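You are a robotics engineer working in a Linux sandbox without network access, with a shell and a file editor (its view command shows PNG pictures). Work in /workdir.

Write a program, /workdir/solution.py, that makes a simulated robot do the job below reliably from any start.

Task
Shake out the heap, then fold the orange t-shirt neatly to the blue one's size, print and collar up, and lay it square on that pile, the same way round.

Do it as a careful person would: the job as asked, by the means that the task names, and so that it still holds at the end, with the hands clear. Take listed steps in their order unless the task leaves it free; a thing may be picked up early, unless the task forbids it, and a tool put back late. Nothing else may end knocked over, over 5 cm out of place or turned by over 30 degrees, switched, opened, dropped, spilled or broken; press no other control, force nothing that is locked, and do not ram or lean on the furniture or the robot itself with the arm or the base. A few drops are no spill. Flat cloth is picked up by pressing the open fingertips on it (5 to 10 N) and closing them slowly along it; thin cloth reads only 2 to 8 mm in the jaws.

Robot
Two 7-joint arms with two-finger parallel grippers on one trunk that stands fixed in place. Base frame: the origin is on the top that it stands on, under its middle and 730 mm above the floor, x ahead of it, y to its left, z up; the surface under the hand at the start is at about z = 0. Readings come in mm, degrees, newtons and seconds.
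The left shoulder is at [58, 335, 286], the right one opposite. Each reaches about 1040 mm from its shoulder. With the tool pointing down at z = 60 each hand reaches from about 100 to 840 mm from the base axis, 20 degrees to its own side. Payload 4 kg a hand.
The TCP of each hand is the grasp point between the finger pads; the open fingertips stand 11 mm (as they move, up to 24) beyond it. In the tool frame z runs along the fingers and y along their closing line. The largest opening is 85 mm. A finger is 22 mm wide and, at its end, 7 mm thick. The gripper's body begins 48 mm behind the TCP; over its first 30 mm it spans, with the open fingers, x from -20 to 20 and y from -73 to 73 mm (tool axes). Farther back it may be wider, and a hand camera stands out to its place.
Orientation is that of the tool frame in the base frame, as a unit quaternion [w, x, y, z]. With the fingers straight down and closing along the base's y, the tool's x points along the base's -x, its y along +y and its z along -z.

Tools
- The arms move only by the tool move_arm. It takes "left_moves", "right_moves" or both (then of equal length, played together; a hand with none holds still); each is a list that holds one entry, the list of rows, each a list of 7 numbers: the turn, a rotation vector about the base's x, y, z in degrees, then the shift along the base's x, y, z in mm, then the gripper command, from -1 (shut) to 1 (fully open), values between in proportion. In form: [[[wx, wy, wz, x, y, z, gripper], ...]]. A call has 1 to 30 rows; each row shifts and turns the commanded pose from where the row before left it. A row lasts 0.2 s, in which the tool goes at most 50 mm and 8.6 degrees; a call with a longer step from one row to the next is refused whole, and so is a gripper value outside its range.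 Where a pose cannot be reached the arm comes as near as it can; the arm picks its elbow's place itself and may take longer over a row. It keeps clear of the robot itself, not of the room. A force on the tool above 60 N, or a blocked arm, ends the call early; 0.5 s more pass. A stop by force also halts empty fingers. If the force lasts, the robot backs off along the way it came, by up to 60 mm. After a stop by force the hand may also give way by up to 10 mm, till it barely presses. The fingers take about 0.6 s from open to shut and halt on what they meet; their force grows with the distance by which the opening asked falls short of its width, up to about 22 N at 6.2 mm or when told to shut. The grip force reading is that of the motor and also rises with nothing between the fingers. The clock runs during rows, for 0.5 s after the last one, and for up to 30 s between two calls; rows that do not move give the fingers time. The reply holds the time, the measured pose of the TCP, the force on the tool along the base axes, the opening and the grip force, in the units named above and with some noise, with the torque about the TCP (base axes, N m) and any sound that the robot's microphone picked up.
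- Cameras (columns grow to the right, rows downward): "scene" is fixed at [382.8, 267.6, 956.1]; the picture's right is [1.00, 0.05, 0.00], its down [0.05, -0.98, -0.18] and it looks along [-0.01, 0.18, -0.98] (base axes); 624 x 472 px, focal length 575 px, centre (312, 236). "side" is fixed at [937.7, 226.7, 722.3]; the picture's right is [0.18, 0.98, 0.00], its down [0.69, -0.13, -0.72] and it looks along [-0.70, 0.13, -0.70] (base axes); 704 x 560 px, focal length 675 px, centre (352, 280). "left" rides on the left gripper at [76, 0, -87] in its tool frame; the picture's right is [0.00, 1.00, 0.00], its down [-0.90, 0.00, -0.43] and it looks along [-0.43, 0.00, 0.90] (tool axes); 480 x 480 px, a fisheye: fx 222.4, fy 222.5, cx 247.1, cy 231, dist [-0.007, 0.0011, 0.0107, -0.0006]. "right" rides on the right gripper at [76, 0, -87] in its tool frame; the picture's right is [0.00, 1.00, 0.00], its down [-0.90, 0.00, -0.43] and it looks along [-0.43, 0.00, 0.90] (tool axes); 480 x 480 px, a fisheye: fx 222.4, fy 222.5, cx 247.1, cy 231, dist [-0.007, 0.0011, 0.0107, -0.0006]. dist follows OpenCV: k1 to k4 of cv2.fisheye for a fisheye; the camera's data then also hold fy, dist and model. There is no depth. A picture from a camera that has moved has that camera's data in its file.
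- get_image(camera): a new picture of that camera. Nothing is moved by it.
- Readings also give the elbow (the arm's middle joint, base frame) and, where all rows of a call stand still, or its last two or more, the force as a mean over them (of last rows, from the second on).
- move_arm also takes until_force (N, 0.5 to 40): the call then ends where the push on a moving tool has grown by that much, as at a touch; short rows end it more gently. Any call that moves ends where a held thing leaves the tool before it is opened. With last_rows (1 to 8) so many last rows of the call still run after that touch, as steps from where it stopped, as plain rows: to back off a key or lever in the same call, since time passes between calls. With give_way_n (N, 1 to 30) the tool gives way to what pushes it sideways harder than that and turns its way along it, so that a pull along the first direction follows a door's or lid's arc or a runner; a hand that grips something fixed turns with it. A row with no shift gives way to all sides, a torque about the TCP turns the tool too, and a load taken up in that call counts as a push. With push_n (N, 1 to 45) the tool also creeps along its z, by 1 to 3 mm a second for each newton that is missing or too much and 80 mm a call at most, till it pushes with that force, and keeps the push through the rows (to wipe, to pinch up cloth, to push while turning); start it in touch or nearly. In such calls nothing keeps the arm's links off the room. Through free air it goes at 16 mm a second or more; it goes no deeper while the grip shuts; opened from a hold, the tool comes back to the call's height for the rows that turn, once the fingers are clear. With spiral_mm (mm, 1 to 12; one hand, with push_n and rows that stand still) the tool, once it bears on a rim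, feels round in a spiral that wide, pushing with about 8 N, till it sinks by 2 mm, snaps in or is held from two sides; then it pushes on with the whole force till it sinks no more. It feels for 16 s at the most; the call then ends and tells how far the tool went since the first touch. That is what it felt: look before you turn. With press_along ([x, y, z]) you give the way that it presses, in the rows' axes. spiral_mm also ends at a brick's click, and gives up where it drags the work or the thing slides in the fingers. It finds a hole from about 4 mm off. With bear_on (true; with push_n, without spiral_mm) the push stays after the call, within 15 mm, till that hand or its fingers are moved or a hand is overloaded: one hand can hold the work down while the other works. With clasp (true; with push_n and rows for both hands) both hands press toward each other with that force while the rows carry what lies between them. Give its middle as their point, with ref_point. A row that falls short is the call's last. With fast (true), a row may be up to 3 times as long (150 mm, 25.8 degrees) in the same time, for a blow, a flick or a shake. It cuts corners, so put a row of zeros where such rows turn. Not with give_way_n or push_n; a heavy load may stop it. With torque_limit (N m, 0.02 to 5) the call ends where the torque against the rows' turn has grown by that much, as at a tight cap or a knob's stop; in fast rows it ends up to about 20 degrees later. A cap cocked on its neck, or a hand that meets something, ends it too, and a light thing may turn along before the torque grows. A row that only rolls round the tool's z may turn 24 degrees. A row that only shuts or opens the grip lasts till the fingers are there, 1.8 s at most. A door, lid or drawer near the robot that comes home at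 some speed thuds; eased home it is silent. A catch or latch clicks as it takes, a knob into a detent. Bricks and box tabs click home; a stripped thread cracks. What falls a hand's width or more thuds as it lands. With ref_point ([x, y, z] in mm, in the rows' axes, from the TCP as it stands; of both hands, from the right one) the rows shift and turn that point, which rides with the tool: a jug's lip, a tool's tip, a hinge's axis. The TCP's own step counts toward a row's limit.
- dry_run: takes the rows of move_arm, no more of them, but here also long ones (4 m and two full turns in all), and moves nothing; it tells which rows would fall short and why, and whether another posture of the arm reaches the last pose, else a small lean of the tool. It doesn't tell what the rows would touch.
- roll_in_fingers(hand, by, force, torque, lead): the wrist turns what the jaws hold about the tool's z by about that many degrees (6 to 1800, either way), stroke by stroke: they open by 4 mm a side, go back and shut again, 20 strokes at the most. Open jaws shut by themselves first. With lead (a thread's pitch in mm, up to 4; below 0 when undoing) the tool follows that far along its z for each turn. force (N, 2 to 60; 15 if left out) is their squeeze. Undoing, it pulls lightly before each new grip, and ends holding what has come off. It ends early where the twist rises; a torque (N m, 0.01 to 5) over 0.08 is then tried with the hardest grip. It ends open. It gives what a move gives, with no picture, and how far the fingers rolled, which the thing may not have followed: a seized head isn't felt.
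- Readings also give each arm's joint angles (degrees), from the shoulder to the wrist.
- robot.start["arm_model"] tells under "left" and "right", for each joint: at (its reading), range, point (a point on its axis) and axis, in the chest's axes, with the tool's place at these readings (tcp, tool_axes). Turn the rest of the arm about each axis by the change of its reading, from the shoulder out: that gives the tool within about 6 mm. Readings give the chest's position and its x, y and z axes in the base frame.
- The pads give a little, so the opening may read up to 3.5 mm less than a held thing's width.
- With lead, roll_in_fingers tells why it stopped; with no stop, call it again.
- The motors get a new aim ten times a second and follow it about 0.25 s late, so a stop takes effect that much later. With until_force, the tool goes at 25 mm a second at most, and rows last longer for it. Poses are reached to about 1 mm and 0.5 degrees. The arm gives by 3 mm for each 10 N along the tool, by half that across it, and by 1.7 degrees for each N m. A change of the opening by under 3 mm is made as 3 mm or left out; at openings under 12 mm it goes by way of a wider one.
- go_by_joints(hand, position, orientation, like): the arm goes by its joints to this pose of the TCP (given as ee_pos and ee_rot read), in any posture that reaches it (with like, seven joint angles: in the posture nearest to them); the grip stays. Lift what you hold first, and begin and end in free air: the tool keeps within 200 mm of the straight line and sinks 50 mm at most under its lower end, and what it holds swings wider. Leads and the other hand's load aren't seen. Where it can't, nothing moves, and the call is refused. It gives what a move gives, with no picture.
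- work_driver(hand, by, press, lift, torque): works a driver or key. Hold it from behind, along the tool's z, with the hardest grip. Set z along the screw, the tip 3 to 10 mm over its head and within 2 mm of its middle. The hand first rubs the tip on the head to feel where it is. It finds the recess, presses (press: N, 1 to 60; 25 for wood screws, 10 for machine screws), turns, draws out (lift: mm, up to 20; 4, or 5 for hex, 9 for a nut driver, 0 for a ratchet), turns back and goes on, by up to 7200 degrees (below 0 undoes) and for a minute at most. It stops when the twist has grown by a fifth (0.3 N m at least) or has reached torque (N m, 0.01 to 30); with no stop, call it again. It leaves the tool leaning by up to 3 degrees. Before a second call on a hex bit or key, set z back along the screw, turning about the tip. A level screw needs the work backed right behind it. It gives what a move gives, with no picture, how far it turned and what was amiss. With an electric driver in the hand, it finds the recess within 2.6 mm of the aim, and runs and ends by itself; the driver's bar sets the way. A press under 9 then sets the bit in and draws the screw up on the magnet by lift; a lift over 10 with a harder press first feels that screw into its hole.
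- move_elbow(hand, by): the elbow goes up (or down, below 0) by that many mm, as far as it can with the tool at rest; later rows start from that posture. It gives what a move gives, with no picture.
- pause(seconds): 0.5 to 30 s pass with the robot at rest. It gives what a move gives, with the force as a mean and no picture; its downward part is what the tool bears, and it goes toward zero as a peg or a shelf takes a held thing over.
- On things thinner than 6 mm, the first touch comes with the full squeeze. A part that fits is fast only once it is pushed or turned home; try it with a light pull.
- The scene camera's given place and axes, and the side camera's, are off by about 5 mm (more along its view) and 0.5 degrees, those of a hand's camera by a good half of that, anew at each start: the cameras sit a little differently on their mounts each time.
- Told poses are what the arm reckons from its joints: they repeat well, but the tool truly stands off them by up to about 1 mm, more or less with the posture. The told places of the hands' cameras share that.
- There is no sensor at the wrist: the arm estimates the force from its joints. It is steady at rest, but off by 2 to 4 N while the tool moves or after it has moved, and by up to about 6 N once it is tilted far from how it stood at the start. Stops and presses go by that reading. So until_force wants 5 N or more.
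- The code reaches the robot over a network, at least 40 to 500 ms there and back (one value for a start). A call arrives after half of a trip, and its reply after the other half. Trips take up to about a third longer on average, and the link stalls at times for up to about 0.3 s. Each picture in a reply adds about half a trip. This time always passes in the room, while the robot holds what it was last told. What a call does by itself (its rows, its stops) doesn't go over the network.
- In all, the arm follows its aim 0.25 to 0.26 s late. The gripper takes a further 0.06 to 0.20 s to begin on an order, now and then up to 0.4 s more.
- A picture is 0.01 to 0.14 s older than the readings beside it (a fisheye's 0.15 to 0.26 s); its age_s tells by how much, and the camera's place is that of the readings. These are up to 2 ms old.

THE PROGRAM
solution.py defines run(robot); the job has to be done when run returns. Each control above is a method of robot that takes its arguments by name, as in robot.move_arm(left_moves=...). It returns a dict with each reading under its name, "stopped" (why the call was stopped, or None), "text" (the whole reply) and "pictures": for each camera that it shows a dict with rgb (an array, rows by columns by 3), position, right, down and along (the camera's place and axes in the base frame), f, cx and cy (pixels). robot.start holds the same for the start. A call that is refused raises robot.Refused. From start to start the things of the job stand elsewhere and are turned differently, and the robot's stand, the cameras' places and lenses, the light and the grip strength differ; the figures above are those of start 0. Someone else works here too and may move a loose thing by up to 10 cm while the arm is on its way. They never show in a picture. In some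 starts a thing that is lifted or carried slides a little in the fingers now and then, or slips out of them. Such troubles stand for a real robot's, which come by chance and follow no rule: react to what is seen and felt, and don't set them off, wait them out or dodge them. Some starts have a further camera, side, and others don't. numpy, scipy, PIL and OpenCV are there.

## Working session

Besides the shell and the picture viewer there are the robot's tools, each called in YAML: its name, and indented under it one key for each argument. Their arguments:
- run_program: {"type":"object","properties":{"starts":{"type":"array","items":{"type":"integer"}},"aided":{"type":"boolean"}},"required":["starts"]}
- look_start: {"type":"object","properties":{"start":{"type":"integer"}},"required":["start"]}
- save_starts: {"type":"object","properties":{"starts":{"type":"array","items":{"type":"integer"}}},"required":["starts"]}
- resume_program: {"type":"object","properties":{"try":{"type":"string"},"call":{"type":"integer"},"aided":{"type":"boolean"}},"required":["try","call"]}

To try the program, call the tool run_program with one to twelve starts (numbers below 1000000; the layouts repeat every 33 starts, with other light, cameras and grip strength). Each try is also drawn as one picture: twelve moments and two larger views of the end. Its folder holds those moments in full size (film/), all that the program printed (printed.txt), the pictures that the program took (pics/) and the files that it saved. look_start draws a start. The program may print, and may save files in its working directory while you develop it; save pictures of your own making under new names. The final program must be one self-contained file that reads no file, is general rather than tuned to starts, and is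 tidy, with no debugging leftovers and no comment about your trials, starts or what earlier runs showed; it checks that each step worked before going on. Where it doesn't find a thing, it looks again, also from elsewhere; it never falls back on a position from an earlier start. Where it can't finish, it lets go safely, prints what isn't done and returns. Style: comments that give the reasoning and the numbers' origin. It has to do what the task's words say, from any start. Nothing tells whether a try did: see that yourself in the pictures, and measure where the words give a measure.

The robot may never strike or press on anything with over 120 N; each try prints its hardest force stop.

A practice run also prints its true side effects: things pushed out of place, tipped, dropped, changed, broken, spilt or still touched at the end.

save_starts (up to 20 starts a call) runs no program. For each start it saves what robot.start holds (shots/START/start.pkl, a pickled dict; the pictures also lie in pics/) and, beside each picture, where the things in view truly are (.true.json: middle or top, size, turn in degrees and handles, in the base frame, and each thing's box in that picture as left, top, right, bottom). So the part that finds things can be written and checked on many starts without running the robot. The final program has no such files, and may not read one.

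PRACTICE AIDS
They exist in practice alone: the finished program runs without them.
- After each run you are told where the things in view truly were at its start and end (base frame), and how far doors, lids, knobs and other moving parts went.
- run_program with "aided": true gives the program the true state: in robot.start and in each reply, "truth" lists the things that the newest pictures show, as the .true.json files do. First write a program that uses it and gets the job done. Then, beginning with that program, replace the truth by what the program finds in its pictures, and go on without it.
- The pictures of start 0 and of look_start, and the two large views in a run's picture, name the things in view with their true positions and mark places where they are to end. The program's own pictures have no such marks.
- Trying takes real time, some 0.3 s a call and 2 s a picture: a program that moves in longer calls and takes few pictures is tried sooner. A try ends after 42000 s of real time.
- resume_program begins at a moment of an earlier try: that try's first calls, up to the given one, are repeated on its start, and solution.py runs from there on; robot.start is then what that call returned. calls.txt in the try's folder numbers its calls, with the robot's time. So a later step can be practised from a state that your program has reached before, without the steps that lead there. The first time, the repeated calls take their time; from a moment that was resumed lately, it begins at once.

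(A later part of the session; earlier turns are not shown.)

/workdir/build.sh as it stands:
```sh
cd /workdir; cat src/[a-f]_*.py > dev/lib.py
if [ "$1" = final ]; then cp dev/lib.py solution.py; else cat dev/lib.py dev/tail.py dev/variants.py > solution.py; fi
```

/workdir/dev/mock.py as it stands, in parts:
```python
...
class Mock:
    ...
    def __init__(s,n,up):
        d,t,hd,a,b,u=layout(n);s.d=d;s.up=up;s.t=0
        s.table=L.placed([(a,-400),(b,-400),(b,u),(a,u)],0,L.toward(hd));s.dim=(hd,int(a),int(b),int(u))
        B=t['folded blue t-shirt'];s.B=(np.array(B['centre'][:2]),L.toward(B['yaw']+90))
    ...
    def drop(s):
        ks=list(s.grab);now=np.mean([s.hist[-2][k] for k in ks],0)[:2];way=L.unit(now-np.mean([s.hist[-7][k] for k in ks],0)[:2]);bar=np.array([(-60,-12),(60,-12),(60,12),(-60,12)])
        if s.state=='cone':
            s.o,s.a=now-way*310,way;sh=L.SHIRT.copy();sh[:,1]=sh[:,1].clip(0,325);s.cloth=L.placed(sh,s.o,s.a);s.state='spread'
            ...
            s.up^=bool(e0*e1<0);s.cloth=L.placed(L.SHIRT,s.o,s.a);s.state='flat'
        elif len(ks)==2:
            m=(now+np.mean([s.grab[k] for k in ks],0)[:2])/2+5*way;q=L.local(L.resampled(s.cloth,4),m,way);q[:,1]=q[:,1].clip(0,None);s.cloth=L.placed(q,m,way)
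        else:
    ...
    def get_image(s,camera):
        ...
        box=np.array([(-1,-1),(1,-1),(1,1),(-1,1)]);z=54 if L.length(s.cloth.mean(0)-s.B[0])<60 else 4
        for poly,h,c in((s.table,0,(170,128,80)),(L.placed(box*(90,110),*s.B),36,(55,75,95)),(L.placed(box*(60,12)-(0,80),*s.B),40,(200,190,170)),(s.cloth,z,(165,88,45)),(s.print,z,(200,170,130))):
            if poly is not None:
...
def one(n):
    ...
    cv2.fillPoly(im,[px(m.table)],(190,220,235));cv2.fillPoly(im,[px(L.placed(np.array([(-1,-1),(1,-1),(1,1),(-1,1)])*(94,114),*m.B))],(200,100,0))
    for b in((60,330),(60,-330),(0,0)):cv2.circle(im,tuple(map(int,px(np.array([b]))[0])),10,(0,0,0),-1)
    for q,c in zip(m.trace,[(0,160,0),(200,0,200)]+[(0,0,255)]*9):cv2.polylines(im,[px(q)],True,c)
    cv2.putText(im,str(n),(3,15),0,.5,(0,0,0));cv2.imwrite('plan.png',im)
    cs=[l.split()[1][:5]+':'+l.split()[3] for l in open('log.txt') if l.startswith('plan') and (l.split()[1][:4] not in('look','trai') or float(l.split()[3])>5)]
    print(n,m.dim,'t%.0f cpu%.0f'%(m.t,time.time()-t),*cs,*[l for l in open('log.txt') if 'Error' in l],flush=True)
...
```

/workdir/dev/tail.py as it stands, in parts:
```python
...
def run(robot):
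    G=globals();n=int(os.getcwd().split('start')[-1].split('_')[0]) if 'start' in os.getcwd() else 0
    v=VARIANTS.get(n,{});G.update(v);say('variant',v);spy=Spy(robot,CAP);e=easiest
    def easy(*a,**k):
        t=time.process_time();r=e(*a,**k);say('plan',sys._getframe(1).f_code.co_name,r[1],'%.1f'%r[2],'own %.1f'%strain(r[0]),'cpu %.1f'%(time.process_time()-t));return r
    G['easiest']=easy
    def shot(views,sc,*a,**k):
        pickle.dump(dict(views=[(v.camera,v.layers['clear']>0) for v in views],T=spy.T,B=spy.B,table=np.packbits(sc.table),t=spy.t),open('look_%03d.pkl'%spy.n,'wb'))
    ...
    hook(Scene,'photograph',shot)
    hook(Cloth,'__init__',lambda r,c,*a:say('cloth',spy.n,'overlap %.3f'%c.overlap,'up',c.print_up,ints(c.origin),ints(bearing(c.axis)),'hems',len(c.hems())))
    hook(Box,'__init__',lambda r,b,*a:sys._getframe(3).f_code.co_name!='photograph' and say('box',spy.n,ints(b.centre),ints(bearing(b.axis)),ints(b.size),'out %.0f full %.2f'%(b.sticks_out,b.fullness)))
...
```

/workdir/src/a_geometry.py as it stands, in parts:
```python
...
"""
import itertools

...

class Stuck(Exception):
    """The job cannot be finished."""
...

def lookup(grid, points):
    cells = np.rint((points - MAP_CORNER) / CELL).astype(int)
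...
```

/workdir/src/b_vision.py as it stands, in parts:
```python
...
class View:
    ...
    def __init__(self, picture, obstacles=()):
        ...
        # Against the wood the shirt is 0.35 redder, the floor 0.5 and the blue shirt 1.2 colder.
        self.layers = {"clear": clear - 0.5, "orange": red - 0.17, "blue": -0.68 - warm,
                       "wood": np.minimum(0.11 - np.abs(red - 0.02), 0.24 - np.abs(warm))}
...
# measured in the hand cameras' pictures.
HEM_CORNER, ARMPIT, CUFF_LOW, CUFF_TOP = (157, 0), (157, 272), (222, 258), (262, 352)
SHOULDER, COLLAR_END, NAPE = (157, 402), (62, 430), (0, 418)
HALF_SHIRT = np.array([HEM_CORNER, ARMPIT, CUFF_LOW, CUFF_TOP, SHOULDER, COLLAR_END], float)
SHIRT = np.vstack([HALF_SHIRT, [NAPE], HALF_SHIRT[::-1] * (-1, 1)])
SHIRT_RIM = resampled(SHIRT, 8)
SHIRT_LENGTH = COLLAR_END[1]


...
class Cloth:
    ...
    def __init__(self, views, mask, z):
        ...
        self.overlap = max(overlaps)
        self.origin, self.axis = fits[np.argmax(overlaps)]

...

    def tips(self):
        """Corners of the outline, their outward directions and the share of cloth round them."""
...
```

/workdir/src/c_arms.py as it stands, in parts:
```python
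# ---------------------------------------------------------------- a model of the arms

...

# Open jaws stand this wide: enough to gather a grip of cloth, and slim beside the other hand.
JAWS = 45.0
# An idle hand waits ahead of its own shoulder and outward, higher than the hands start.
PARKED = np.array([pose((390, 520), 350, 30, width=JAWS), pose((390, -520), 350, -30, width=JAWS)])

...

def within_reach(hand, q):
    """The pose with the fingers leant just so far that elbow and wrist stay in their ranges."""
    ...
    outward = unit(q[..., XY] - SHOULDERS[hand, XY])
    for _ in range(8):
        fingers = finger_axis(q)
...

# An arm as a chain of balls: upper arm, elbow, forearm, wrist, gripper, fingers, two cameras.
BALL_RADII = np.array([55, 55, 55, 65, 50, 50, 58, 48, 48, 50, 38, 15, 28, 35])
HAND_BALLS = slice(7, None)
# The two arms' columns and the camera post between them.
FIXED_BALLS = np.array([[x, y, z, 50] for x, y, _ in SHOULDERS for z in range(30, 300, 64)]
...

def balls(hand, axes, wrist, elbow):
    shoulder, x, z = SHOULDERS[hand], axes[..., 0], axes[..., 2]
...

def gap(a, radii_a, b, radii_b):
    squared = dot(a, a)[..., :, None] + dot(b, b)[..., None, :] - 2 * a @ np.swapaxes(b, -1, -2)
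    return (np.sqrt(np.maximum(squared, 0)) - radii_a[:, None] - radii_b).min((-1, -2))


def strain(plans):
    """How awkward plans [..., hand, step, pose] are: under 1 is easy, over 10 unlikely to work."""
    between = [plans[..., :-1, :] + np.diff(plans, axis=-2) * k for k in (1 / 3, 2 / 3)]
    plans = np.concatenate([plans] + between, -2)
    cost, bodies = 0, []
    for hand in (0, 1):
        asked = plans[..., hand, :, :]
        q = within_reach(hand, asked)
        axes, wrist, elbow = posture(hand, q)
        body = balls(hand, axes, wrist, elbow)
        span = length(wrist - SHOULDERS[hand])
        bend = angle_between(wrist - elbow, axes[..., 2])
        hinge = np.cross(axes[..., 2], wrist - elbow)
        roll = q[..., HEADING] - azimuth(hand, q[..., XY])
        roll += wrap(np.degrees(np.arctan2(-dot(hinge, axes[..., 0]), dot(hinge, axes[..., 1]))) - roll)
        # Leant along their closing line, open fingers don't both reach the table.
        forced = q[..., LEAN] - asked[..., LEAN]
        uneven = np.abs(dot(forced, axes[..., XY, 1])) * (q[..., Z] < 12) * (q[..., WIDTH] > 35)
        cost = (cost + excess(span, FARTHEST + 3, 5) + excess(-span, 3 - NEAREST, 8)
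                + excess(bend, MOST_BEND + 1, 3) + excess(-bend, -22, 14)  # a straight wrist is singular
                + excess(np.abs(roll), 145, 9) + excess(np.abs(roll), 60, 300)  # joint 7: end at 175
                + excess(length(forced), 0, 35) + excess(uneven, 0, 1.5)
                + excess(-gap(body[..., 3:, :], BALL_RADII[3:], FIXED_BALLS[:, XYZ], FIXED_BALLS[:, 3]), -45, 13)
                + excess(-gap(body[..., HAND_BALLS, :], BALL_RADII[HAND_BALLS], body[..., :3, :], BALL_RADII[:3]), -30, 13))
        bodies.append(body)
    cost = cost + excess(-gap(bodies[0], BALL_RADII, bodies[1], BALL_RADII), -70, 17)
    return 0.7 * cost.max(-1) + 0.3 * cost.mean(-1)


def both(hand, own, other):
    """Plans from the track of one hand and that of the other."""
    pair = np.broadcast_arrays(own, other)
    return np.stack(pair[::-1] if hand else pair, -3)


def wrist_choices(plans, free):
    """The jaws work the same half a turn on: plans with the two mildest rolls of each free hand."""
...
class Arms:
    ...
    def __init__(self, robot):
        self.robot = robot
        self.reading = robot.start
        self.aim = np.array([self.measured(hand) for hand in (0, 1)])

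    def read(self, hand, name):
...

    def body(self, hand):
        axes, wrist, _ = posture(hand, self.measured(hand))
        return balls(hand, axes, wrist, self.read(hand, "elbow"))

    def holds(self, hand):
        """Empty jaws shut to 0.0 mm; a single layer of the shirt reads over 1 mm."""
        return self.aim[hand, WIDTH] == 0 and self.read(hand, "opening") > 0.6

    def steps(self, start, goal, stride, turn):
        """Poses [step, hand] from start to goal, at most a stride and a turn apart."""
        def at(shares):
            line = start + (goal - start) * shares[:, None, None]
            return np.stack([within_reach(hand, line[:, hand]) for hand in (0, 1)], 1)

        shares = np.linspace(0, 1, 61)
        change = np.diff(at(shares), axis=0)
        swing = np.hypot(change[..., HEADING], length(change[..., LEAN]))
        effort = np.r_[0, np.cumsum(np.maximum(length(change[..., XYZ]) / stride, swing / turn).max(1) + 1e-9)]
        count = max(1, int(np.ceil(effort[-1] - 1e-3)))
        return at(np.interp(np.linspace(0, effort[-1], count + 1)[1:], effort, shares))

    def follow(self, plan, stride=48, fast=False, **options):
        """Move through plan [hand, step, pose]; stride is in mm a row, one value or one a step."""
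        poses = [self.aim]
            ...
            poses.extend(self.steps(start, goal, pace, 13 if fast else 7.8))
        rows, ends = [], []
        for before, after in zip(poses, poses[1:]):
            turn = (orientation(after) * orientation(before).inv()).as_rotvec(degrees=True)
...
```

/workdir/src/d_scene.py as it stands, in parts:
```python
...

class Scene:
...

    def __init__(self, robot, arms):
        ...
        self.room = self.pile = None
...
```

View /workdir/dev/m.png

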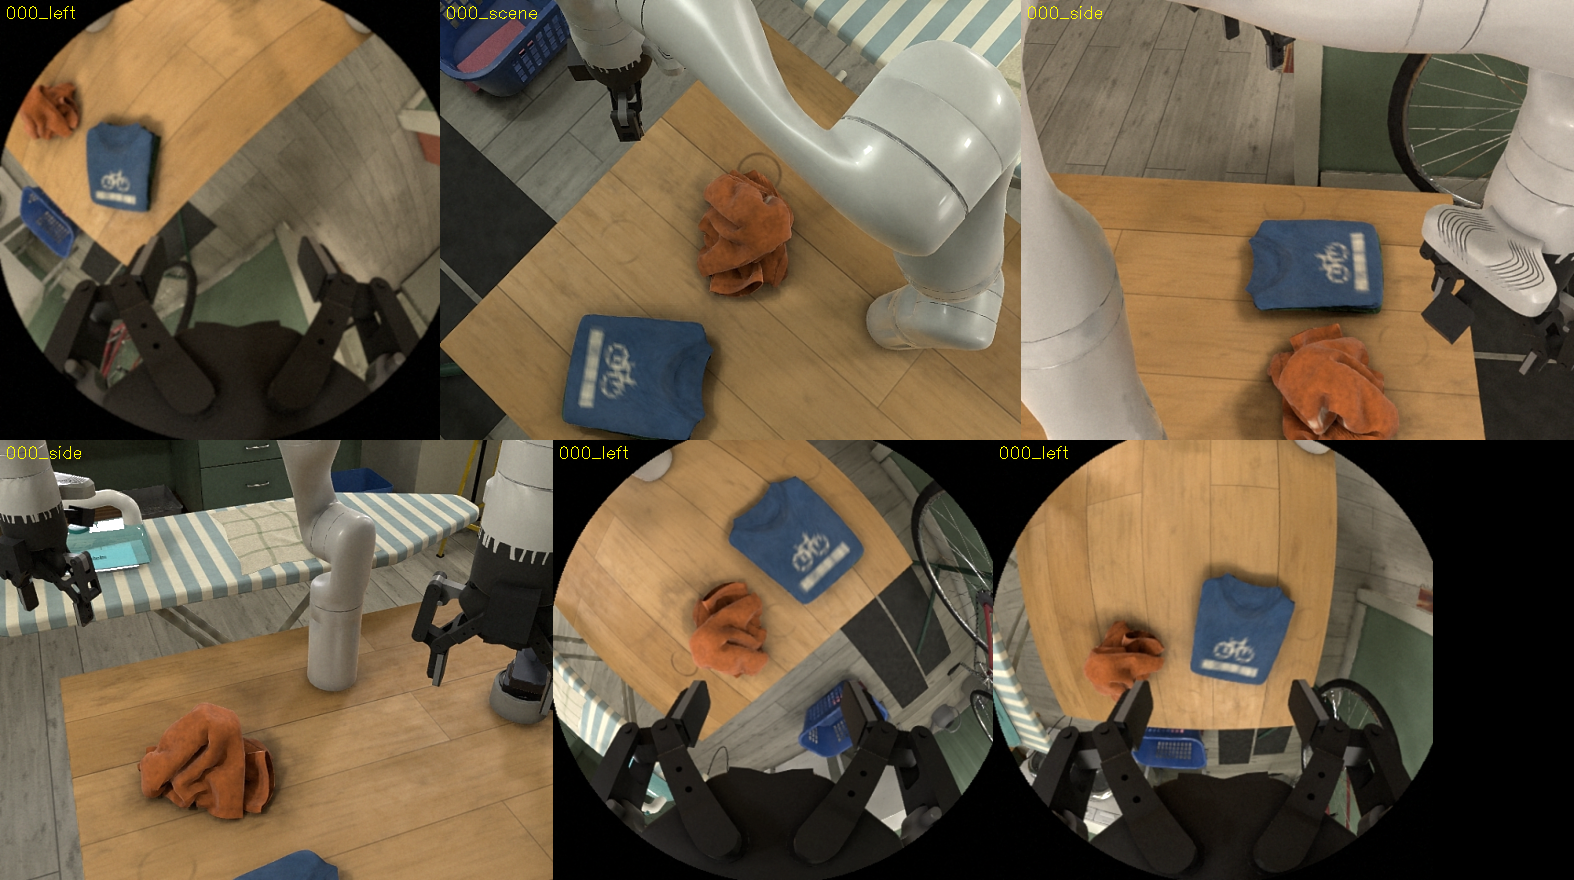

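```bash
cd /workdir/dev && cp -r ../src ../dev/src_006 && cat > e1.py <<'E'
from ed import ed
ed('src/a_geometry.py','''class Stuck(Exception):''','''class NoRoom(Setback):
    """The arms have no safe way to make a step; nothing has moved."""


class Stuck(Exception):''')
ed('src/b_vision.py',
'''        self.layers = {"clear": clear - 0.5,''','''        # In blue light the ironing board's cover is over twice as bright, the floor about as bright.
        pale = np.log(rgb[..., 2] / np.median(rgb[woody if woody.any() else ~woody, 2])) - 0.5
        self.layers = {"clear": clear - 0.5, "pale": pale,''',
('HEM_CORNER, ARMPIT, CUFF_LOW','HALF_SHIRT'),'''HEM_CORNER, ARMPIT, CUFF_LOW, CUFF_TOP = (158, 0), (158, 250), (205, 250), (246, 330)
SHOULDER, COLLAR_END, NAPE = (155, 386), (50, 433), (0, 424)
''',
'''SHIRT_LENGTH = COLLAR_END[1]
''','''ON_BODY = np.abs(SHIRT_RIM[:, 0]) <= ARMPIT[0]
SHIRT_LENGTH = COLLAR_END[1]
''',
('        self.origin, self.axis = fits[','    def tips'),'''        self.origin, self.axis = matched(*fits[np.argmax(overlaps)], self.tree, ON_BODY)

    def flat(self):
        """The body lies open. A cuff may be turned over, as long as it stays outside the side fold."""
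        missing = -lookup(self.depth, placed(SHIRT_RIM[ON_BODY], self.origin, self.axis))
        across = local(self.rim, self.origin, self.axis)[:, 0]
        return (self.overlap > 0.85 and missing.max() < 22 and missing.mean() < 8
                and min(across.max(), -across.min()) > ARMPIT[0] + 20)

''')
ed('src/c_arms.py',
'(390, 520), 350, 30','(400, 490), 360, 25','(390, -520), 350, -30','(400, -490), 360, -25',
'''# Open jaws stand''','''HOVER, TOUCH, SHUT, CARRY = 0, 1, 2, 3  # the steps that a pinching hand's track begins with

# Open jaws stand''',
('def within_reach','    for _ in range(8)'),'''def within_reach(hand, q, line=None):
    """The pose with the fingers leant, along a line if given, just so far that elbow and wrist stay in range."""
    q = q.copy()
    outward = unit(q[..., XY] - SHOULDERS[hand, XY])
    if line is not None:
        outward = line * np.sign(dot(line, outward))[..., None]
''',
('# An arm as a chain of balls','# The two arms'),'''# An arm as a chain of balls: four on the upper arm, two on the forearm, then those of the hand as
# (x, y and z from the wrist, share of the opening added to y, radius): its body, two cameras, two fingers.
HAND_BALLS = np.array([(0, 0, 0, 0, 58), (0, 0, 80, 0, 48), (0, 0, 160, 0, 48), (0, 0, 220, 0, 42),
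                       (76, 0, 222, 0, 28), (-50, 0, 150, 0, 35)]
                      + [(0, side * y, z, side * share, radius) for side in (1, -1)
                         for y, z, share, radius in ((42, 238, 0.06, 25), (15, 281, 0.5, 19), (1, 322, 0.5, 12))])
BALL_RADII = np.r_[55, 55, 55, 65, 50, 50, HAND_BALLS[:, 4]]
UPPER, LOWER, HAND = slice(0, 3), slice(3, None), slice(7, None)
''',
('def balls(','def gap'),'''def balls(hand, axes, wrist, elbow, width):
    shoulder = SHOULDERS[hand]
    arm = np.stack([shoulder + (elbow - shoulder) * k for k in (0.25, 0.5, 0.75, 1)]
                   + [elbow + (wrist - elbow) * k for k in (1 / 3, 2 / 3)], -2)
    parts = HAND_BALLS[:, XYZ] + width[..., None, None] * np.outer(HAND_BALLS[:, 3], (0, 1, 0))
    return np.concatenate([arm, wrist[..., None, :] + parts @ np.swapaxes(axes, -1, -2)], -2).astype(np.float32)


''',
('def gap','def both'),'''def gap(a, radii_a, b, radii_b):
    b = b.astype(np.float32)
    squared = dot(a, a)[..., :, None] + dot(b, b)[..., None, :] - 2 * a @ np.swapaxes(b, -1, -2)
    return (np.sqrt(np.abs(squared)) - np.add.outer(radii_a, radii_b).astype(np.float32)).min((-1, -2))


def clearance(body, obstacles):
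    """The gap between an arm's balls and things given as (map of the distance from it, its height)."""
    return np.min([np.full(body.shape[:-1], 999.0)] + [
        np.hypot(lookup(distance, body[..., XY]).clip(0), (body[..., Z] - top).clip(0)) - BALL_RADII
        for distance, top in obstacles], (0, -1))


MOST_STRAIN = 12


def strain(plans, obstacles):
    """How awkward plans [..., hand, step, pose] are: under 1 is easy, over MOST_STRAIN is not tried."""
    between = [plans[..., :-1, :] + np.diff(plans, axis=-2) * k for k in (1 / 3, 2 / 3)]
    plans = np.concatenate([plans] + between, -2)
    cost, bodies = 0, []
    for hand in (0, 1):
        asked = plans[..., hand, :, :]
        q = within_reach(hand, asked)
        axes, wrist, elbow = posture(hand, q)
        body = balls(hand, axes, wrist, elbow, q[..., WIDTH])
        span = length(wrist - SHOULDERS[hand])
        bend = angle_between(wrist - elbow, axes[..., 2])
        hinge = np.cross(axes[..., 2], wrist - elbow)
        roll = q[..., HEADING] - azimuth(hand, q[..., XY])
        roll += wrap(np.degrees(np.arctan2(-dot(hinge, axes[..., 0]), dot(hinge, axes[..., 1]))) - roll)
        # Leant along their closing line, open fingers don't both reach the table.
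        pinching = (q[..., Z] < 8) * (q[..., WIDTH] > 40)
        uneven = np.abs(dot(q[..., LEAN] - asked[..., LEAN], axes[..., XY, 1])) * pinching
        lean = length(q[..., LEAN])
        cost = (cost + excess(span, FARTHEST + 3, 5) + excess(-span, 3 - NEAREST, 8)
                + excess(bend, MOST_BEND + 1, 3) + excess(-bend, -22, 14)  # a straight wrist is singular
                + excess(np.abs(roll), 145, 8) + excess(np.abs(roll), 60, 300)  # joint 7 ends at 175
                + excess(lean, 0, 35) + excess(lean * pinching, 20, 6) + excess(uneven, 0, 1.5)
                + excess(-gap(body[..., LOWER, :], BALL_RADII[LOWER], FIXED_BALLS[:, XYZ], FIXED_BALLS[:, 3]), -40, 9)
                + excess(-gap(body[..., HAND, :], BALL_RADII[HAND], body[..., UPPER, :], BALL_RADII[UPPER]), -30, 11)
                + excess(-clearance(body, obstacles), -8, 2.3))
        bodies.append(body)
    cost = cost + excess(-gap(bodies[0], BALL_RADII, bodies[1], BALL_RADII), -70, 15)
    return 0.85 * cost.max(-1) + 0.15 * cost.mean(-1)


''',
('def wrist_choices','# ------------'),'''def either_way(first, second):
    """Plans with each hand on either track."""
    return np.stack([both(0, first, second), both(1, first, second)])


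def alone(own):
    """Plans with either hand on the track and the other one parked."""
    return np.stack([both(hand, own, PARKED[1 - hand]) for hand in (0, 1)])


def pinching_hands(plans):
    """Which hands of plans [..., hand, step, pose] begin with a pinch."""
    widths = plans[..., WIDTH]
    return (widths[..., HOVER] > 0) & (widths[..., :CARRY].min(-1) == 0)


def wrist_choices(plans):
    """Four versions of each plan, and which of them are distinct.

    The jaws work the same half a turn on, so a pinching hand has a choice of its two mildest rolls.
    Where it has to lean, it does so about its closing line, so that both fingers touch down.
    """
    plans, free = plans.copy(), pinching_hands(plans)
    flips = np.zeros((2,) + plans.shape)
    for hand in (0, 1):
        own = plans[..., hand, :, :][free[..., hand]]
        if len(own):
            touch = own[:, TOUCH]
            lean = within_reach(hand, touch, toward(touch[:, HEADING]))[:, LEAN] - touch[:, LEAN]
            lean = unit(lean) * length(lean).clip(0, 45)[:, None]
            own[:, :CARRY, LEAN] += lean[:, None]
            own[:, :CARRY, Z] += corner_drop(lean)[:, None]
            roll = own[..., HEADING] - azimuth(hand, own[..., XY])
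            middle = (roll.max(-1) + roll.min(-1))[:, None] / 2
            own[..., HEADING] += wrap(middle, 180) - middle
            plans[..., hand, :, :][free[..., hand]] = own
            flips[hand][..., hand, :, HEADING][free[..., hand]] = -np.copysign(180, wrap(middle, 180))
    return (np.stack([plans, plans + flips[0], plans + flips[1], plans + flips[0] + flips[1]]),
            np.stack([np.ones_like(free[..., 0]), free[..., 0], free[..., 1], free.all(-1)]))


def corner_drop(lean):
    """How much lower than its middle a leant fingertip's corner is; the tip's flat is 14 mm wide."""
    return 7 * np.radians(length(lean))


''',
'''        self.reading = robot.start
''','''        self.reading = robot.start
        self.obstacles = []
''',
('    def body(','    def holds'),'''    def body(self, hand):
        q = self.measured(hand)
        return balls(hand, *posture(hand, q)[:2], self.read(hand, "elbow"), q[WIDTH])

    def rated(self, plans, from_here=False):
        """Plans [..., hand, step, pose] with the best rolls of the wrists, and their strain."""
        choices, distinct = wrist_choices(plans)
        tried = choices[distinct]
        if from_here:
            tried = np.concatenate([np.broadcast_to(self.aim[:, None], (len(tried), 2, 1, 7)), tried], -2)
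        cost = np.full(distinct.shape, np.inf)
        cost[distinct] = np.concatenate([strain(tried[k:k + 100], self.obstacles) for k in range(0, len(tried), 100)])
        return np.take_along_axis(choices, cost.argmin(0)[None, ..., None, None, None], 0)[0], cost.min(0)

    def easiest(self, plans, extra=0.0):
        """The safe plan with the least strain plus extra cost, and its index."""
        plans, cost = self.rated(plans, from_here=True)
        if cost.min() > MOST_STRAIN:
            raise NoRoom("the arms have no room for the next step")
        best = np.unravel_index(np.where(cost > MOST_STRAIN, np.inf, cost + extra).argmin(), cost.shape)
        return plans[best], best

''',
'''        rows, ends = [], []
''','''        for hand, way in enumerate(np.swapaxes(poses, 0, 1)):
            gaps = clearance(balls(hand, *posture(hand, way), way[:, WIDTH]), self.obstacles)
            if gaps.min() < min(gaps[0], 0) - 3:
                raise NoRoom("something stands in the hands' way")
        rows, ends = [], []
''')
ed('src/d_scene.py',
'''

class Scene:''','''# The ironing board's top is 131 mm above the table's; what stands on it begins 115 mm in and is 281 high.
BOARD_TOP, IRON_INSET, IRON_TOP = 131.0, 115.0, 281.0


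class Scene:''',
'''        self.votes = np.zeros(MAP_XY.shape[:2], int)
''','''        self.votes, self.pale_votes = np.zeros((2, *MAP_XY.shape[:2]), int)
''',
'self.room = self.pile = None','self.room = self.air = self.pile = None',
'''            bare = bare | wood
''','''            bare = bare | wood
            pale, seen = view.shows("pale", BOARD_TOP)
            self.pale_votes += 3 * pale.astype(int) - seen
''',
('        # Cloth may lap','    def look'),'''        self.map_obstacles()
        return views

    def map_obstacles(self):
        """The ironing board stands right at that edge of the table beyond which it is pale."""
        board = np.full(MAP_XY.shape[:2], 999.0)
        if self.table.any():
            corners = cv2.approxPolyDP(hull(outline(self.table)).astype(np.float32), 8, True)[:, 0]
            for a, b in zip(corners, np.roll(corners, -1, 0)):
                out = right_of(unit(b - a))
                beyond = filled(np.array([a + 30 * out, b + 30 * out, b + 130 * out, a + 130 * out]))
                if length(b - a) > 300 and self.pale_votes[beyond].sum() > 0:
                    board = np.minimum(board, (a - MAP_XY) @ out)
        # The margins are the maps' error; under the blue shirt the green one sticks out by up to 10 mm.
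        self.obstacles = [(board - 6, BOARD_TOP + 10), (board + IRON_INSET - 20, IRON_TOP + 10),
                          (-depth_inside(self.blue) - 14, PILE_TOP)]
        columns = np.min([length(MAP_XY - ball[XY]) - ball[3] for ball in FIXED_BALLS if ball[Z] < 50], 0)
        self.air = np.minimum(board, columns + 20)
        # Cloth may lap over the table's edge or the pile a little, but never over the robot's columns.
        self.room = np.minimum(depth_inside(self.table & ~self.blue), 3 * (columns - 10))

''',
('        plans = both(0, stands','        for hand in hands:\n            self.arms.raise'),'''        plan, _ = self.arms.easiest(both(0, stands[0][:, None, None], stands[1][None, :, None]), np.add.outer(*slants))
        self.arms.follow(plan, TRAVEL, fast=True)
''',
('    def sites',None),'''    def snagging(self, left, right):
        """A cost for cloth that hangs between points [..., step, xy] and comes near the board or a column."""
        points = left[..., None, :] + (right - left)[..., None, :] * np.linspace(0, 1, 9)[:, None]
        return excess(25 - lookup(self.air, points), 0, 12).max((-1, -2))

    def sites(self, shape, count, margin=20):
        """The roomiest places for a shape near the arms' middle, as origins and axes."""
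        grid = MIDDLE + np.array(list(itertools.product(range(-210, 241, 15), range(-300, 301, 15))))
        found = []
        for axis in toward(np.arange(0, 360, 15)):
            origins = grid - placed(np.mean(shape, 0), 0, axis)
            cost = self.crowding(placed(shape, origins[:, None], axis), margin) + (length(grid - MIDDLE) / 200) ** 2
            for _ in range(count):
                best = cost.argmin()
                found.append([*origins[best], *axis, cost[best]])
                cost[length(grid - grid[best]) < 40] = np.inf
        found = np.array(found)
        found = found[found[:, 4] <= max(found[:, 4].min() + 30, np.sort(found[:, 4])[len(found) // 4])]
        return found[:, :2], found[:, 2:4]

    def best_site(self, shape, margin, plans_at):
        """The best plan that lays out a shape, and its axis.

        plans_at(origins, axes) gives plans [choice, site] and their extra costs. Room is
        scarce, so the best of a coarse set of sites are shifted and turned a little, twice.
        """
        origins, axes = self.sites(shape, 8, margin)
        nudges = np.array([(0, 0, 0), *np.eye(3), *-np.eye(3), *itertools.product((-0.7, 0.7), repeat=3)])
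        for step in (22, 10, None):
            plans, extra = plans_at(origins, axes)
            extra = extra + self.crowding(placed(shape, origins[:, None], axes[:, None]), margin)
            if step is None:
                plan, (_, site) = self.arms.easiest(plans, extra)
                return plan, axes[site]
            cost = self.arms.rated(plans, from_here=True)[1]
            best = (cost + extra + 100 * excess(cost, MOST_STRAIN - 2, 1)).min(0).argsort()[:5]
            origins = (origins[best, None] + step * nudges[:, XY]).reshape(-1, 2)
            axes = toward((bearing(axes[best, None]) + step / 4 * nudges[:, 2]).ravel())


''')
ed('src/e_tracks.py','''HOVER, TOUCH, SHUT, CARRY = 0, 1, 2, 3  # the steps that every track begins with
''','','7 * np.radians(length(splay))','corner_drop(splay)','WIPE = 30, 6','WIPE = 40, -6',
('def either_way','PACKET_BITE ='),'''def flap_track(origin, axis, side, crease, out, along):
    """Fold the point of a side's edge that lies at (out, along) over a crease that far out."""
    return fold_track(placed((side * out, along), origin, axis), -side * right_of(axis),
                      2 * (out - crease) - ROUNDING, 2, 22 if along < ARMPIT[1] else 28)


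def hem_fold_plans(hem, axis, half_width, travel):
    """Both hands take the hem where the sides lie on it, leaning apart, or one hand takes its middle."""
    across = right_of(axis)
    pair = [fold_track(hem + side * across * (half_width - 20), axis, travel, 4, 36, -side * across * 14)
            for side in (1, -1)]
    return np.concatenate([either_way(*pair), alone(fold_track(hem, axis, travel, 2, 36))])


HEM_FOLD_COSTS = np.array([0, 0, 9, 9])
''')
E
python3 e1.py; cat > ../src/f_job.py <<'E'
# ---------------------------------------------------------------- the job

# How far the shirt hangs under the fingertips when held by one tip, by both sleeves, by the hem.
HANG_BY_TIP, HANG_BY_SLEEVES, HANG_BY_HEM = 480.0, 305.0, SHIRT_LENGTH - BITE
SLEEVE_SPAN = 2 * (CUFF_TOP[0] - 5)
CORNER_INSET = 15.0  # half a finger's width and the cameras' error
ONE_HANDED = 5.0
STACK_LEAN = 40


class Job:
    def __init__(self, robot):
        self.arms = Arms(robot)
        self.scene = Scene(robot, self.arms)
        self.shirt_at = MIDDLE
        self.pile = None
        self.missed = np.empty((0, 2))

    # ------------------------------------------------------------ gripping and letting go

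    def pinch(self, plan):
        """Play a plan up to its shut jaws, and check that they hold cloth."""
        arms, hands = self.arms, np.flatnonzero(pinching_hands(plan))
        near, touch, shut = plan[:, TOUCH].copy(), plan[:, TOUCH].copy(), plan[:, SHUT].copy()
        near[hands, Z] += PILE_TOP + 6  # from here on slowly, in case the pile was pushed under the hand
        self.missed = np.vstack([self.missed, touch[hands, XY]])
        arms.must_follow(track(plan[:, HOVER], near), (TRAVEL, 30), fast=True)
        idle = [arms.read(hand, "ft_force")[Z] for hand in (0, 1)]
        for _ in range(2):  # the force is only estimated, so a first stop may be a false one
            if arms.follow(track(touch), 5, until_force=14) or (arms.aim - touch)[hands, Z].max() < 12:
                break
        for _ in range(5):
            # Each hand ends where its force says, whatever the cloth under it turned out to be.
            goal = arms.aim.copy()
            for hand in hands:
                force = arms.read(hand, "ft_force")[Z] - idle[hand]
                above = goal[hand, Z] - touch[hand, Z]
                goal[hand, Z] += -min(above, 8) if force < 3 and above > 2 else (force - PRESS) * GIVE
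            if np.abs(goal - arms.aim).max() < 1.3:
                break
            arms.must_follow(track(goal), 4)
        if (goal - touch)[hands, Z].max() > 16:
            raise Setback("the fingers came down on something else than the shirt")
        shut[:, Z] += (goal[:, Z] - touch[:, Z]).clip(-4, None)
        arms.must_follow(track(shut), 3.5 * SLIDE)
        self.check_grip()
        self.missed = self.missed[:0]

    def check_grip(self):
        if not all(self.arms.holds(hand) for hand in (0, 1) if self.arms.aim[hand, WIDTH] == 0):
            raise Setback("the fingers hold no cloth")

    def carry(self, plan, stride=48, fast=False):
        self.arms.must_follow(plan, stride, fast)
        self.check_grip()

    def release(self, plan):
        """Play the three steps that follow the last hold in every track."""
        self.arms.must_follow(plan[:, -3:], (3, 10, 40))

    def shake(self, way):
        top = self.arms.aim
        low = top.copy()
        low[top[:, WIDTH] == 0, XYZ] += [*(30 * way), -100]
        self.carry(track(low, top, top, low, top, top), 110, fast=True)

    def stretch(self, span):
        """Draw the hands apart till the cloth is taut or they are that far apart."""
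        arms = self.arms
        line = arms.aim[0, XY] - arms.aim[1, XY]
        apart = np.array([unit(line), -unit(line)])
        if span > length(line) + 6:
            if not arms.follow(track(altered(arms.aim, shift=apart * (span - length(line)) / 2)), 5, until_force=6):
                arms.follow(track(altered(arms.aim, shift=-apart * 6)))
            self.check_grip()

    def let_go(self):
        """Put down whatever is held on the free table, open the jaws and raise the hands."""
        arms = self.arms
        holding = [hand for hand in (0, 1) if arms.holds(hand) and arms.aim[hand, Z] > 150]
        with contextlib.suppress(NoRoom):
            if len(holding) == 1:
                arms.follow(self.trail_plan(holding[0])[0][:, 1:-3])
            elif holding:
                (spot, *_), _ = self.scene.sites(150 * toward(np.arange(0, 360, 45)), 1)
                over = altered(arms.aim, shift=spot - arms.aim[:, XY].mean(0))
                arms.follow(track(over, pose(over[:, XY], BOARD_TOP + 20, over[:, HEADING])))
        if holding:
            self.shirt_at = arms.aim[holding, XY].mean(0)
        with contextlib.suppress(NoRoom):
            free = altered(arms.aim, z=arms.aim[:, Z] + 12, width=JAWS)
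            arms.follow(track(free, altered(free, z=np.maximum(free[:, Z], 160))), (3, 40))

    # ------------------------------------------------------------ shaking out

    def trail_plan(self, hand):
        """A plan that lays the cloth in one hand out in a line whose far end the other hand reaches."""
        def plans_at(ends, ways):
            heading = azimuth(hand, ends) + wrap(bearing(ways) + 90 - azimuth(hand, ends), 180)
            own = track(*lay_poses(self.arms.aim[hand], heading, ends, ways, HANG_BY_TIP, wipe=10))
            # The far end comes to lie up to 50 mm to either side.
            tips = [placed((side, -HANG_BY_TIP - 10), ends, ways) for side in (-50, 50)]
            second = np.stack([both(hand, own[:, -4:-3], track(*pinch_poses(tip, ways))) for tip in tips])
            girth = 50 * right_of(ways)[:, None]
            cost = self.arms.rated(second)[1].clip(0, 40).mean(0) / 2 + 1 + ways[:, 1] * (1 if hand else -1)
            return (both(hand, own, PARKED[1 - hand])[None],
                    cost + self.scene.snagging(own[:, 1:3, XY] - girth, own[:, 1:3, XY] + girth))

        shape = covering([(0, 0), (70, -300), (50, -HANG_BY_TIP - 30), (-50, -HANG_BY_TIP - 30), (-70, -300)])
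        return self.scene.best_site(shape, np.where(shape[:, 1] < -200, 20, 0), plans_at)

    def trail_out(self, tips, outward, cost=0.0):
        """Lift the cloth by one of its tips, shake it and trail it out.

        Returns the hand, which still holds, and the cloth's far tip with its outward direction.
        """
        cost = cost + self.scene.crowding((tips + 15 * outward)[:, None], 10)
        cost = cost + 6 * (length(tips[:, None] - self.missed) < 40).sum(-1)
        reach = np.array([length(tips - shoulder[XY]) / 1000 for shoulder in SHOULDERS])
        plan, (hand, _, _) = self.arms.easiest(alone(tip_tracks(tips, outward)), cost + SKEW_COSTS[:, None] + reach[:, None])
        self.pinch(plan)
        plan, way = self.trail_plan(hand)
        self.carry(plan[:, :2], 60, fast=True)
        self.shake(way)
        self.carry(plan[:, 2:-3])
        held = self.arms.aim[hand, XY]
        self.shirt_at = held - way * HANG_BY_TIP / 2
        views = self.scene.look(held - way * 0.8 * HANG_BY_TIP, [1 - hand])
        mask = agreed(views, "orange", CLOTH_EDGE, self.scene.table)
        if area(mask) < 80 ** 2:
            raise Setback("the shirt is not where it was trailed out")
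        tips, outward, _ = Cloth(views, mask, CLOTH_EDGE).tips()
        far = length(tips - held).argmax()
        return hand, tips[far], outward[far]

    def lay_out(self, plan, way, span):
        """Pinch, lift the cloth in both hands, stretch and shake it, and lay it down."""
        self.pinch(plan)
        line = unit(plan[0, HANGING, XY] - plan[1, HANGING, XY])
        apart = np.array([[line], [-line]]) / 2

        def as_held(steps):
            spans = [length(q[0, XY] - q[1, XY]) for q in (self.arms.aim, plan[:, HANGING])]
            return altered(steps, shift=apart * min(spans[0] - spans[1], 0))

        self.carry(np.concatenate([plan[:, [LIFTED]], as_held(plan[:, [HANGING]])], 1), 60, fast=True)
        self.stretch(span)
        self.shake(way)
        rest = as_held(plan[:, TOUCHDOWN:])
        self.shirt_at = rest[:, [0, -4], XY].mean((0, 1))
        self.carry(rest[:, :-3], (40, 36, 22))
        self.release(rest)

    def spread(self, pinches, cost):
        """Stretch the shirt between two far corners and lay it down; returns them and the way it was laid."""
        grips = pinches[self.arms.easiest(pinches, cost)[1]]

        def plans_at(ends, ways):
            lines = right_of(ways) * np.where(ways[:, :1] > 0, -1, 1)
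            plans = pair_plans(grips, ends, ways, lines, SLEEVE_SPAN, HANG_BY_SLEEVES, wipe=10)
            hems = ends - ways * (HANG_BY_SLEEVES + 10)
            second = both(0, *(track(*pinch_poses(hems + side * lines * HEM_CORNER[0], ways)) for side in (1, -1)))
            hanging = plans[:, :, HANGING:TOUCHDOWN + 1, XY]
            return plans[None], self.arms.rated(second)[1] + self.scene.snagging(hanging[:, 0], hanging[:, 1])

        top = SLEEVE_SPAN / 2
        shape = covering([(top, 0), (ARMPIT[0], -80), (HEM_CORNER[0], -HANG_BY_SLEEVES - 30),
                          (-HEM_CORNER[0], -HANG_BY_SLEEVES - 30), (-ARMPIT[0], -80), (-top, 0)])
        plan, way = self.scene.best_site(shape, np.where(shape[:, 1] < -200, 15, 0), plans_at)
        self.lay_out(plan, way, SLEEVE_SPAN + 40)
        return plan[:, LAID, XY], way

    def spread_heap(self, cloth):
        """Find two far corners of the cloth by trailing it out, and spread it by them."""
        tips, outward, bluntness = cloth.tips()
        hand, tip, outward = self.trail_out(tips, outward, 10 * bluntness)
        # From a sleeve or a hem corner the far tip is 470 mm or more away.
        if length(tip - self.arms.aim[hand, XY]) < 440:
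            self.let_go()
            hand, tip, outward = self.trail_out(tip[None], outward[None])
        return self.spread(both(hand, self.arms.aim[hand], tip_tracks(tip, outward)), SKEW_COSTS)

    def spread_again(self, cloth, held, way):
        """Held by a sleeve and a hem corner, the shirt trails its other sleeve farthest.

        That sleeve lies nearer to the hem corner, so the farther of the two is the first sleeve.
        """
        tips, outward, _ = cloth.tips()
        trailing = (tips @ way).argmin()
        first = length(tips - held[length(held - tips[trailing]).argmax()]).argmin()
        one, other = (tip_tracks(tips[k], outward[k]) for k in sorted((trailing, first), key=lambda k: -tips[k, 1]))
        crossed = np.array([0, 1])[:, None, None]
        return self.spread(either_way(one[:, None], other), np.add.outer(SKEW_COSTS, SKEW_COSTS) + crossed)

    def folding_strain(self, origins, axes):
        """How awkward the three folds are for shirts that lie at these places."""
        def least(plans, extra=0):
            return (self.arms.rated(plans[..., [HOVER, TOUCH, SHUT, -2], :])[1].T + extra).min(-1)

        crease = self.pile.size[0] / 2
        total = least(hem_fold_plans(origins, axes, crease, SHIRT_LENGTH - 30), HEM_FOLD_COSTS)
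        for side in (1, -1):
            hem, cuff, sleeve = (flap_track(origins, axes, side, crease, *point)
                                 for point in ((HEM_CORNER[0] + 10, 10), CUFF_TOP, (CUFF_TOP[0] - 45, CUFF_TOP[1])))
            together = least(np.concatenate([either_way(hem, cuff), either_way(hem, sleeve)]), (0, 0, 3, 3))
            in_turn = least(alone(hem)) + least(np.concatenate([alone(cuff), alone(sleeve)]), (0, 0, 3, 3))
            total = total + np.minimum(together, in_turn + ONE_HANDED)
        return total

    def lay_by_hem(self, corners, inward, print_up):
        """Take the hem by its corners and lay the shirt flat, print down, where it can be folded."""
        edges = corners + np.outer((-1, 1), unit(corners[0] - corners[1])) * CORNER_INSET
        span = 2 * (HEM_CORNER[0] - CORNER_INSET)

        def plans_at(origins, axes):
            plans = []
            for edge in (edges, edges[::-1]):
                # The same face stays up if each hand keeps to its side of the shirt's axis.
                side = np.sign((edge[0] - edge[1]) @ right_of(inward)) * (-1 if print_up else 1)
                plans.append(pair_plans(track(*pinch_poses(edge, inward)), origins + axes * BITE, -axes,
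                                        side * right_of(axes), span, HANG_BY_HEM))
            hanging = [placed([(side * CUFF_LOW[0], SHIRT_LENGTH + DRAG)], origins[:, None], axes[:, None]) for side in (1, -1)]
            return np.array(plans), self.folding_strain(origins, axes) + self.scene.snagging(*hanging)

        shape = covering(SHIRT)
        plan, axis = self.scene.best_site(shape, np.interp(np.abs(shape[:, 0]), (ARMPIT[0], CUFF_TOP[0]), (20, -10)), plans_at)
        self.lay_out(plan, -axis, span)
        return None, axis

    def shake_out(self):
        """Work on the shirt till it lies flat with its print down."""
        held = collar_way = None
        for _ in range(12):
            cloth = self.scene.find_cloth(self.shirt_at)
            self.shirt_at = cloth.centre
            self.pile = self.pile or self.scene.pile or self.scene.find_pile()
            if cloth.flat() and not cloth.print_up:
                return cloth
            # The steps that the cloth offers, the most useful first.
            steps = [(self.lay_by_hem, corners, inward, cloth.print_up) for corners, inward in cloth.hems()
                     if collar_way is None or inward @ collar_way > 0.5][:1]
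            if held is not None and not steps:
                steps.append((self.spread_again, cloth, held, collar_way))
            for step, *arguments in steps + [(self.spread_heap, cloth)]:
                before = self.arms.reading
                try:
                    held, collar_way = step(*arguments)
                    break
                except NoRoom:
                    if self.arms.reading is not before or step == self.spread_heap:
                        raise
        raise Stuck("the shirt does not come to lie flat")

    # ------------------------------------------------------------ folding

    def make_fold(self, plans, cost):
        plan, _ = self.arms.easiest(plans, cost)
        self.pinch(plan)
        self.carry(plan[:, CARRY:-3], 24)
        self.release(plan)

    def fold_side(self, mask, origin, axis, side, crease):
        """Fold in whatever lies beyond the crease; returns the shirt's patch, origin and axis after that."""
        for _ in range(4):
            out, along = (local(MAP_XY[mask], origin, axis) * (side, 1)).T

            def tracks(at, insets):
                edge = np.percentile(out[np.abs(along - at) < 10], 99.5)
                return np.array([flap_track(origin, axis, side, crease, max(edge - inset, min(edge, ARMPIT[0])), at)
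                                 for inset in insets])

            # Where there is no room at the cuff, the sleeve is taken farther in.
            insets = np.array([0, 20, 40, 60, 80])
            sleeve, hem = ((out > crease + 28) & part for part in (along > 200, along < 100))
            if hem.any():
                hems = tracks(along[hem][(out - along)[hem].argmax()] + CORNER_INSET, insets * 0)
                plans, cost = alone(hems), 0
            if sleeve.any():
                sleeves = tracks(along[sleeve & (out > out[sleeve].max() - 25)].mean(), insets)
                plans, cost = alone(sleeves), insets / 15
            if sleeve.any() and hem.any():
                plans = np.concatenate([either_way(hems, sleeves), plans])
                cost = np.add.outer((0, 0, ONE_HANDED, ONE_HANDED), cost)
            if not (sleeve | hem).any():
                return mask, origin, axis
            self.make_fold(plans, cost)
            _, mask = self.scene.find_orange(self.shirt_at, 2 * CLOTH_EDGE)
            unfolded = (np.abs(SHIRT_RIM[:, 0]) < crease - 15) | (ON_BODY & (SHIRT_RIM[:, 0] < 0) & (side > 0))
            origin, axis = matched(origin, axis, cKDTree(outline(mask)), unfolded)
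        raise Setback("a side does not stay folded")

    def fold(self, cloth):
        """Fold the flat shirt to the pile's size; returns the packet, which lies print down."""
        mask, origin, axis = cloth.mask, cloth.origin, cloth.axis
        for side in (1, -1):
            mask, origin, axis = self.fold_side(mask, origin, axis, side, self.pile.size[0] / 2 + 4)
        strip = Box(mask, axis)
        travel = 2 * (strip.size[1] - self.pile.size[1] - 8) - 2 * ROUNDING
        self.make_fold(hem_fold_plans(strip.point(0, -0.5), strip.axis, strip.size[0] / 2, travel), HEM_FOLD_COSTS)
        self.shirt_at = strip.point(0, 0.25)
        _, mask = self.scene.find_orange(self.shirt_at, 3 * CLOTH_EDGE)
        return Box(mask, axis)

    # ------------------------------------------------------------ stacking

    def stack(self, packet):
        pile = self.scene.find_pile()
        grip = pinch_poses(packet.point(0, -0.5), packet.axis, PACKET_LAYERS, PACKET_BITE)
        heading = grip[SHUT][HEADING]
        lift = [pose(packet.point(0, -0.15), 110, heading), pose(packet.point(0, 0.3), packet.size[1] + PILE_TOP + 15, heading)]
        turn = (bearing(-pile.axis) - bearing(packet.axis)) % 360
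        leans = list(itertools.product((0, 25, 45), (STACK_LEAN, 20, 0)))
        tracks = np.array([[track(*grip, *lift, *stack_poses(pile, heading + angle, packet.size[1], lean))
                            for lean in leans] for angle in (turn, turn - 360)])
        plan, _ = self.arms.easiest(alone(tracks), [abs(STACK_LEAN - last) / 10 for _, last in leans])
        self.pinch(plan)
        self.carry(plan[:, CARRY:CARRY + 3], (24, 30, 40))
        self.carry(plan[:, CARRY + 3:-3], 20)
        self.release(plan)
        self.shirt_at = pile.centre
        views, mask = self.scene.find_orange(pile.centre, PILE_TOP + 12)
        return find_folded(views, "orange", PILE_TOP + 12, mask), pile

    def finish(self):
        self.shirt_at = self.scene.survey()
        for _ in range(8):
            try:
                return self.stack(self.fold(self.shake_out()))
            except Setback as setback:
                print(f"Starting over: {setback}.")
                self.let_go()
        raise Stuck("too many steps went wrong")


def run(robot):
    job = Job(robot)
    try:
        job.finish()
    except Stuck as reason:
        job.let_go()
        print(f"Not done: {reason}.")
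E
cat > e2.py <<'E'
from ed import ed
ed('src/a_geometry.py','import itertools','import contextlib\nimport itertools')
ed('src/e_tracks.py',
'''def lay_poses(grip, heading, end, way, hang, lean):''','''# A tip can be pinched from somewhat aside too, where the arm has no room for more.
SKEWS = np.array([0, -30, 30, -60, 60])
SKEW_COSTS = (SKEWS / 30) ** 2


def tip_tracks(tips, outward):
    return np.array([track(*pinch_poses(tips - outward * abs(skew) / 5, -toward(bearing(outward) + skew), 3)) for skew in SKEWS])


def lay_poses(grip, heading, end, way, hang, wipe):''',
'''75, heading, -way * lean * 0.7),
            *release_poses(end, way, 20, heading, lean)]''','''75, heading),
            *release_poses(end, way, 20, heading, wipe=wipe)]''',
'WIPE = 40, -6','WIPE = 40',
('def release_poses','FOLD_LEAN = 0'),'''def release_poses(end, way, z, heading, lean=UPRIGHT, width=35, wipe=WIPE):
    """Down, open while going on, and away.

    Going on, the rear finger wipes the pinched edge over, so that it falls flat.
    """
    return [pose(end, z, heading, lean), pose(end + way * 10, z - 3, heading, lean, width),
            pose(end + way * wipe, z - 6, heading, lean, width), pose(end + way * 1.3 * wipe, z + 90, heading, lean, JAWS)]


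def pair_plans(grips, ends, ways, lines, span, hang, wipe=WIPE):
    """Plans that take cloth with both hands and lay it along ways, the left hand at +line, the right at -line."""
    before = wrap(bearing(grips[0, SHUT, XY] - grips[1, SHUT, XY]) - 90)
    turn = wrap(bearing(lines) - 90) - before  # the way round in which the arms don't cross
    return np.stack([track(*grip, *lay_poses(grip[SHUT], grip[SHUT, HEADING] + turn, ends + side * lines * span / 2,
                                             ways, hang, wipe)) for grip, side in zip(grips, (1, -1))], -3)


''','FOLD_LEAN = 0\n','',
'splay - inward * FOLD_LEAN * (a / np.pi) ** 2)','splay)','heading, FOLD_LEAN, splay','heading, splay','heading, lean[1], width=60','heading, -way * lean[1], width=60')
ed('dev/tail.py',';e=easiest',';e=Arms.easiest',
('    def easy(','    def shot'),'''    def easy(a,plans,extra=0.):
        who=[f.name for f in traceback.extract_stack() if f.name not in('easy','best_site','make_fold','w')][-1];c=a.rated(plans,True)[1] if who!='look' or MOCK else 0
        try:r=e(a,plans,extra)
        except NoRoom: say('plan',who,'- NO%.0f'%np.min(c));raise
        if who!='look' or MOCK: say('plan',who,ints(r[1]),'%.0f/%.0f'%(c[r[1]],(c+extra)[r[1]]))
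        return r
    Arms.easiest=easy;MOCK='mock' in os.getcwd()
''',"'up',c.print_up","'flat',c.flat(),'up',c.print_up")
ed('dev/mock.py',"s.table=L.placed([(a,-400),(b,-400),(b,u),(a,u)],0,L.toward(hd));","b=415+50*round((b-417)/50);a=b-800;s.board=L.placed([(b+5,u-1200),(b+350,u-1200),(b+350,u+50),(b+5,u+50)],0,L.toward(hd));s.table=L.placed([(a,u-1200),(b,u-1200),(b,u),(a,u)],0,L.toward(hd));",
"(s.print,z,(200,170,130)))","(s.print,z,(200,170,130)),(s.board,131,(190,200,200)))",
"        elif len(ks)==2:\n","        elif len(ks)==2 or L.length(now-s.B[0])>130 or s.hist[-3][ks[0]][2]>135 and 0:\n",
"        if s.state=='cone':","        if s.state=='cone' and len(ks)==1: s.state='heap';return\n        if s.state=='cone':",
"if l.startswith('plan') and (l.split()[1][:4] not in('look','trai') or float(l.split()[3])>5)]","+('*' if l.split()[1][:4]=='fold' and l.split()[2][1:2] in('2','3') else '') for l in open('log.txt') if l.startswith('plan') and ('NO' in l or l.split()[1][:4]!='look' and float(l.split('/')[-1])>4)][:12]",
"l.split()[3] for l in open('log.txt') +","l.split()[3]+",
"    for b in((60,330)","    cv2.fillPoly(im,[px(m.board)],(255,220,200))\n    for b in((60,330)")
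E
python3 e2.py; echo 'CAP=200;SNAP=False;VARIANTS={}' > variants.py; sh ../build.sh; export OMP_NUM_THREADS=1; time python3 mock.py "[0,1,14,6]"
```

```text
0 (45, -335, 465, 760) t155 cpu16 lay_b:1/5 fold:6/6
14 (0, -385, 415, 714) t1 cpu1 look:NO15
1 (45, -435, 365, 858) t161 cpu17 lay_b:3/24 fold_:0/5* fold:0/9*
6 (-45, -435, 365, 875) t162 cpu17 lay_b:6/30 fold_:5/10* fold:0/9*
real	0m34.730s
user	0m50.278s
sys	0m1.816s
```

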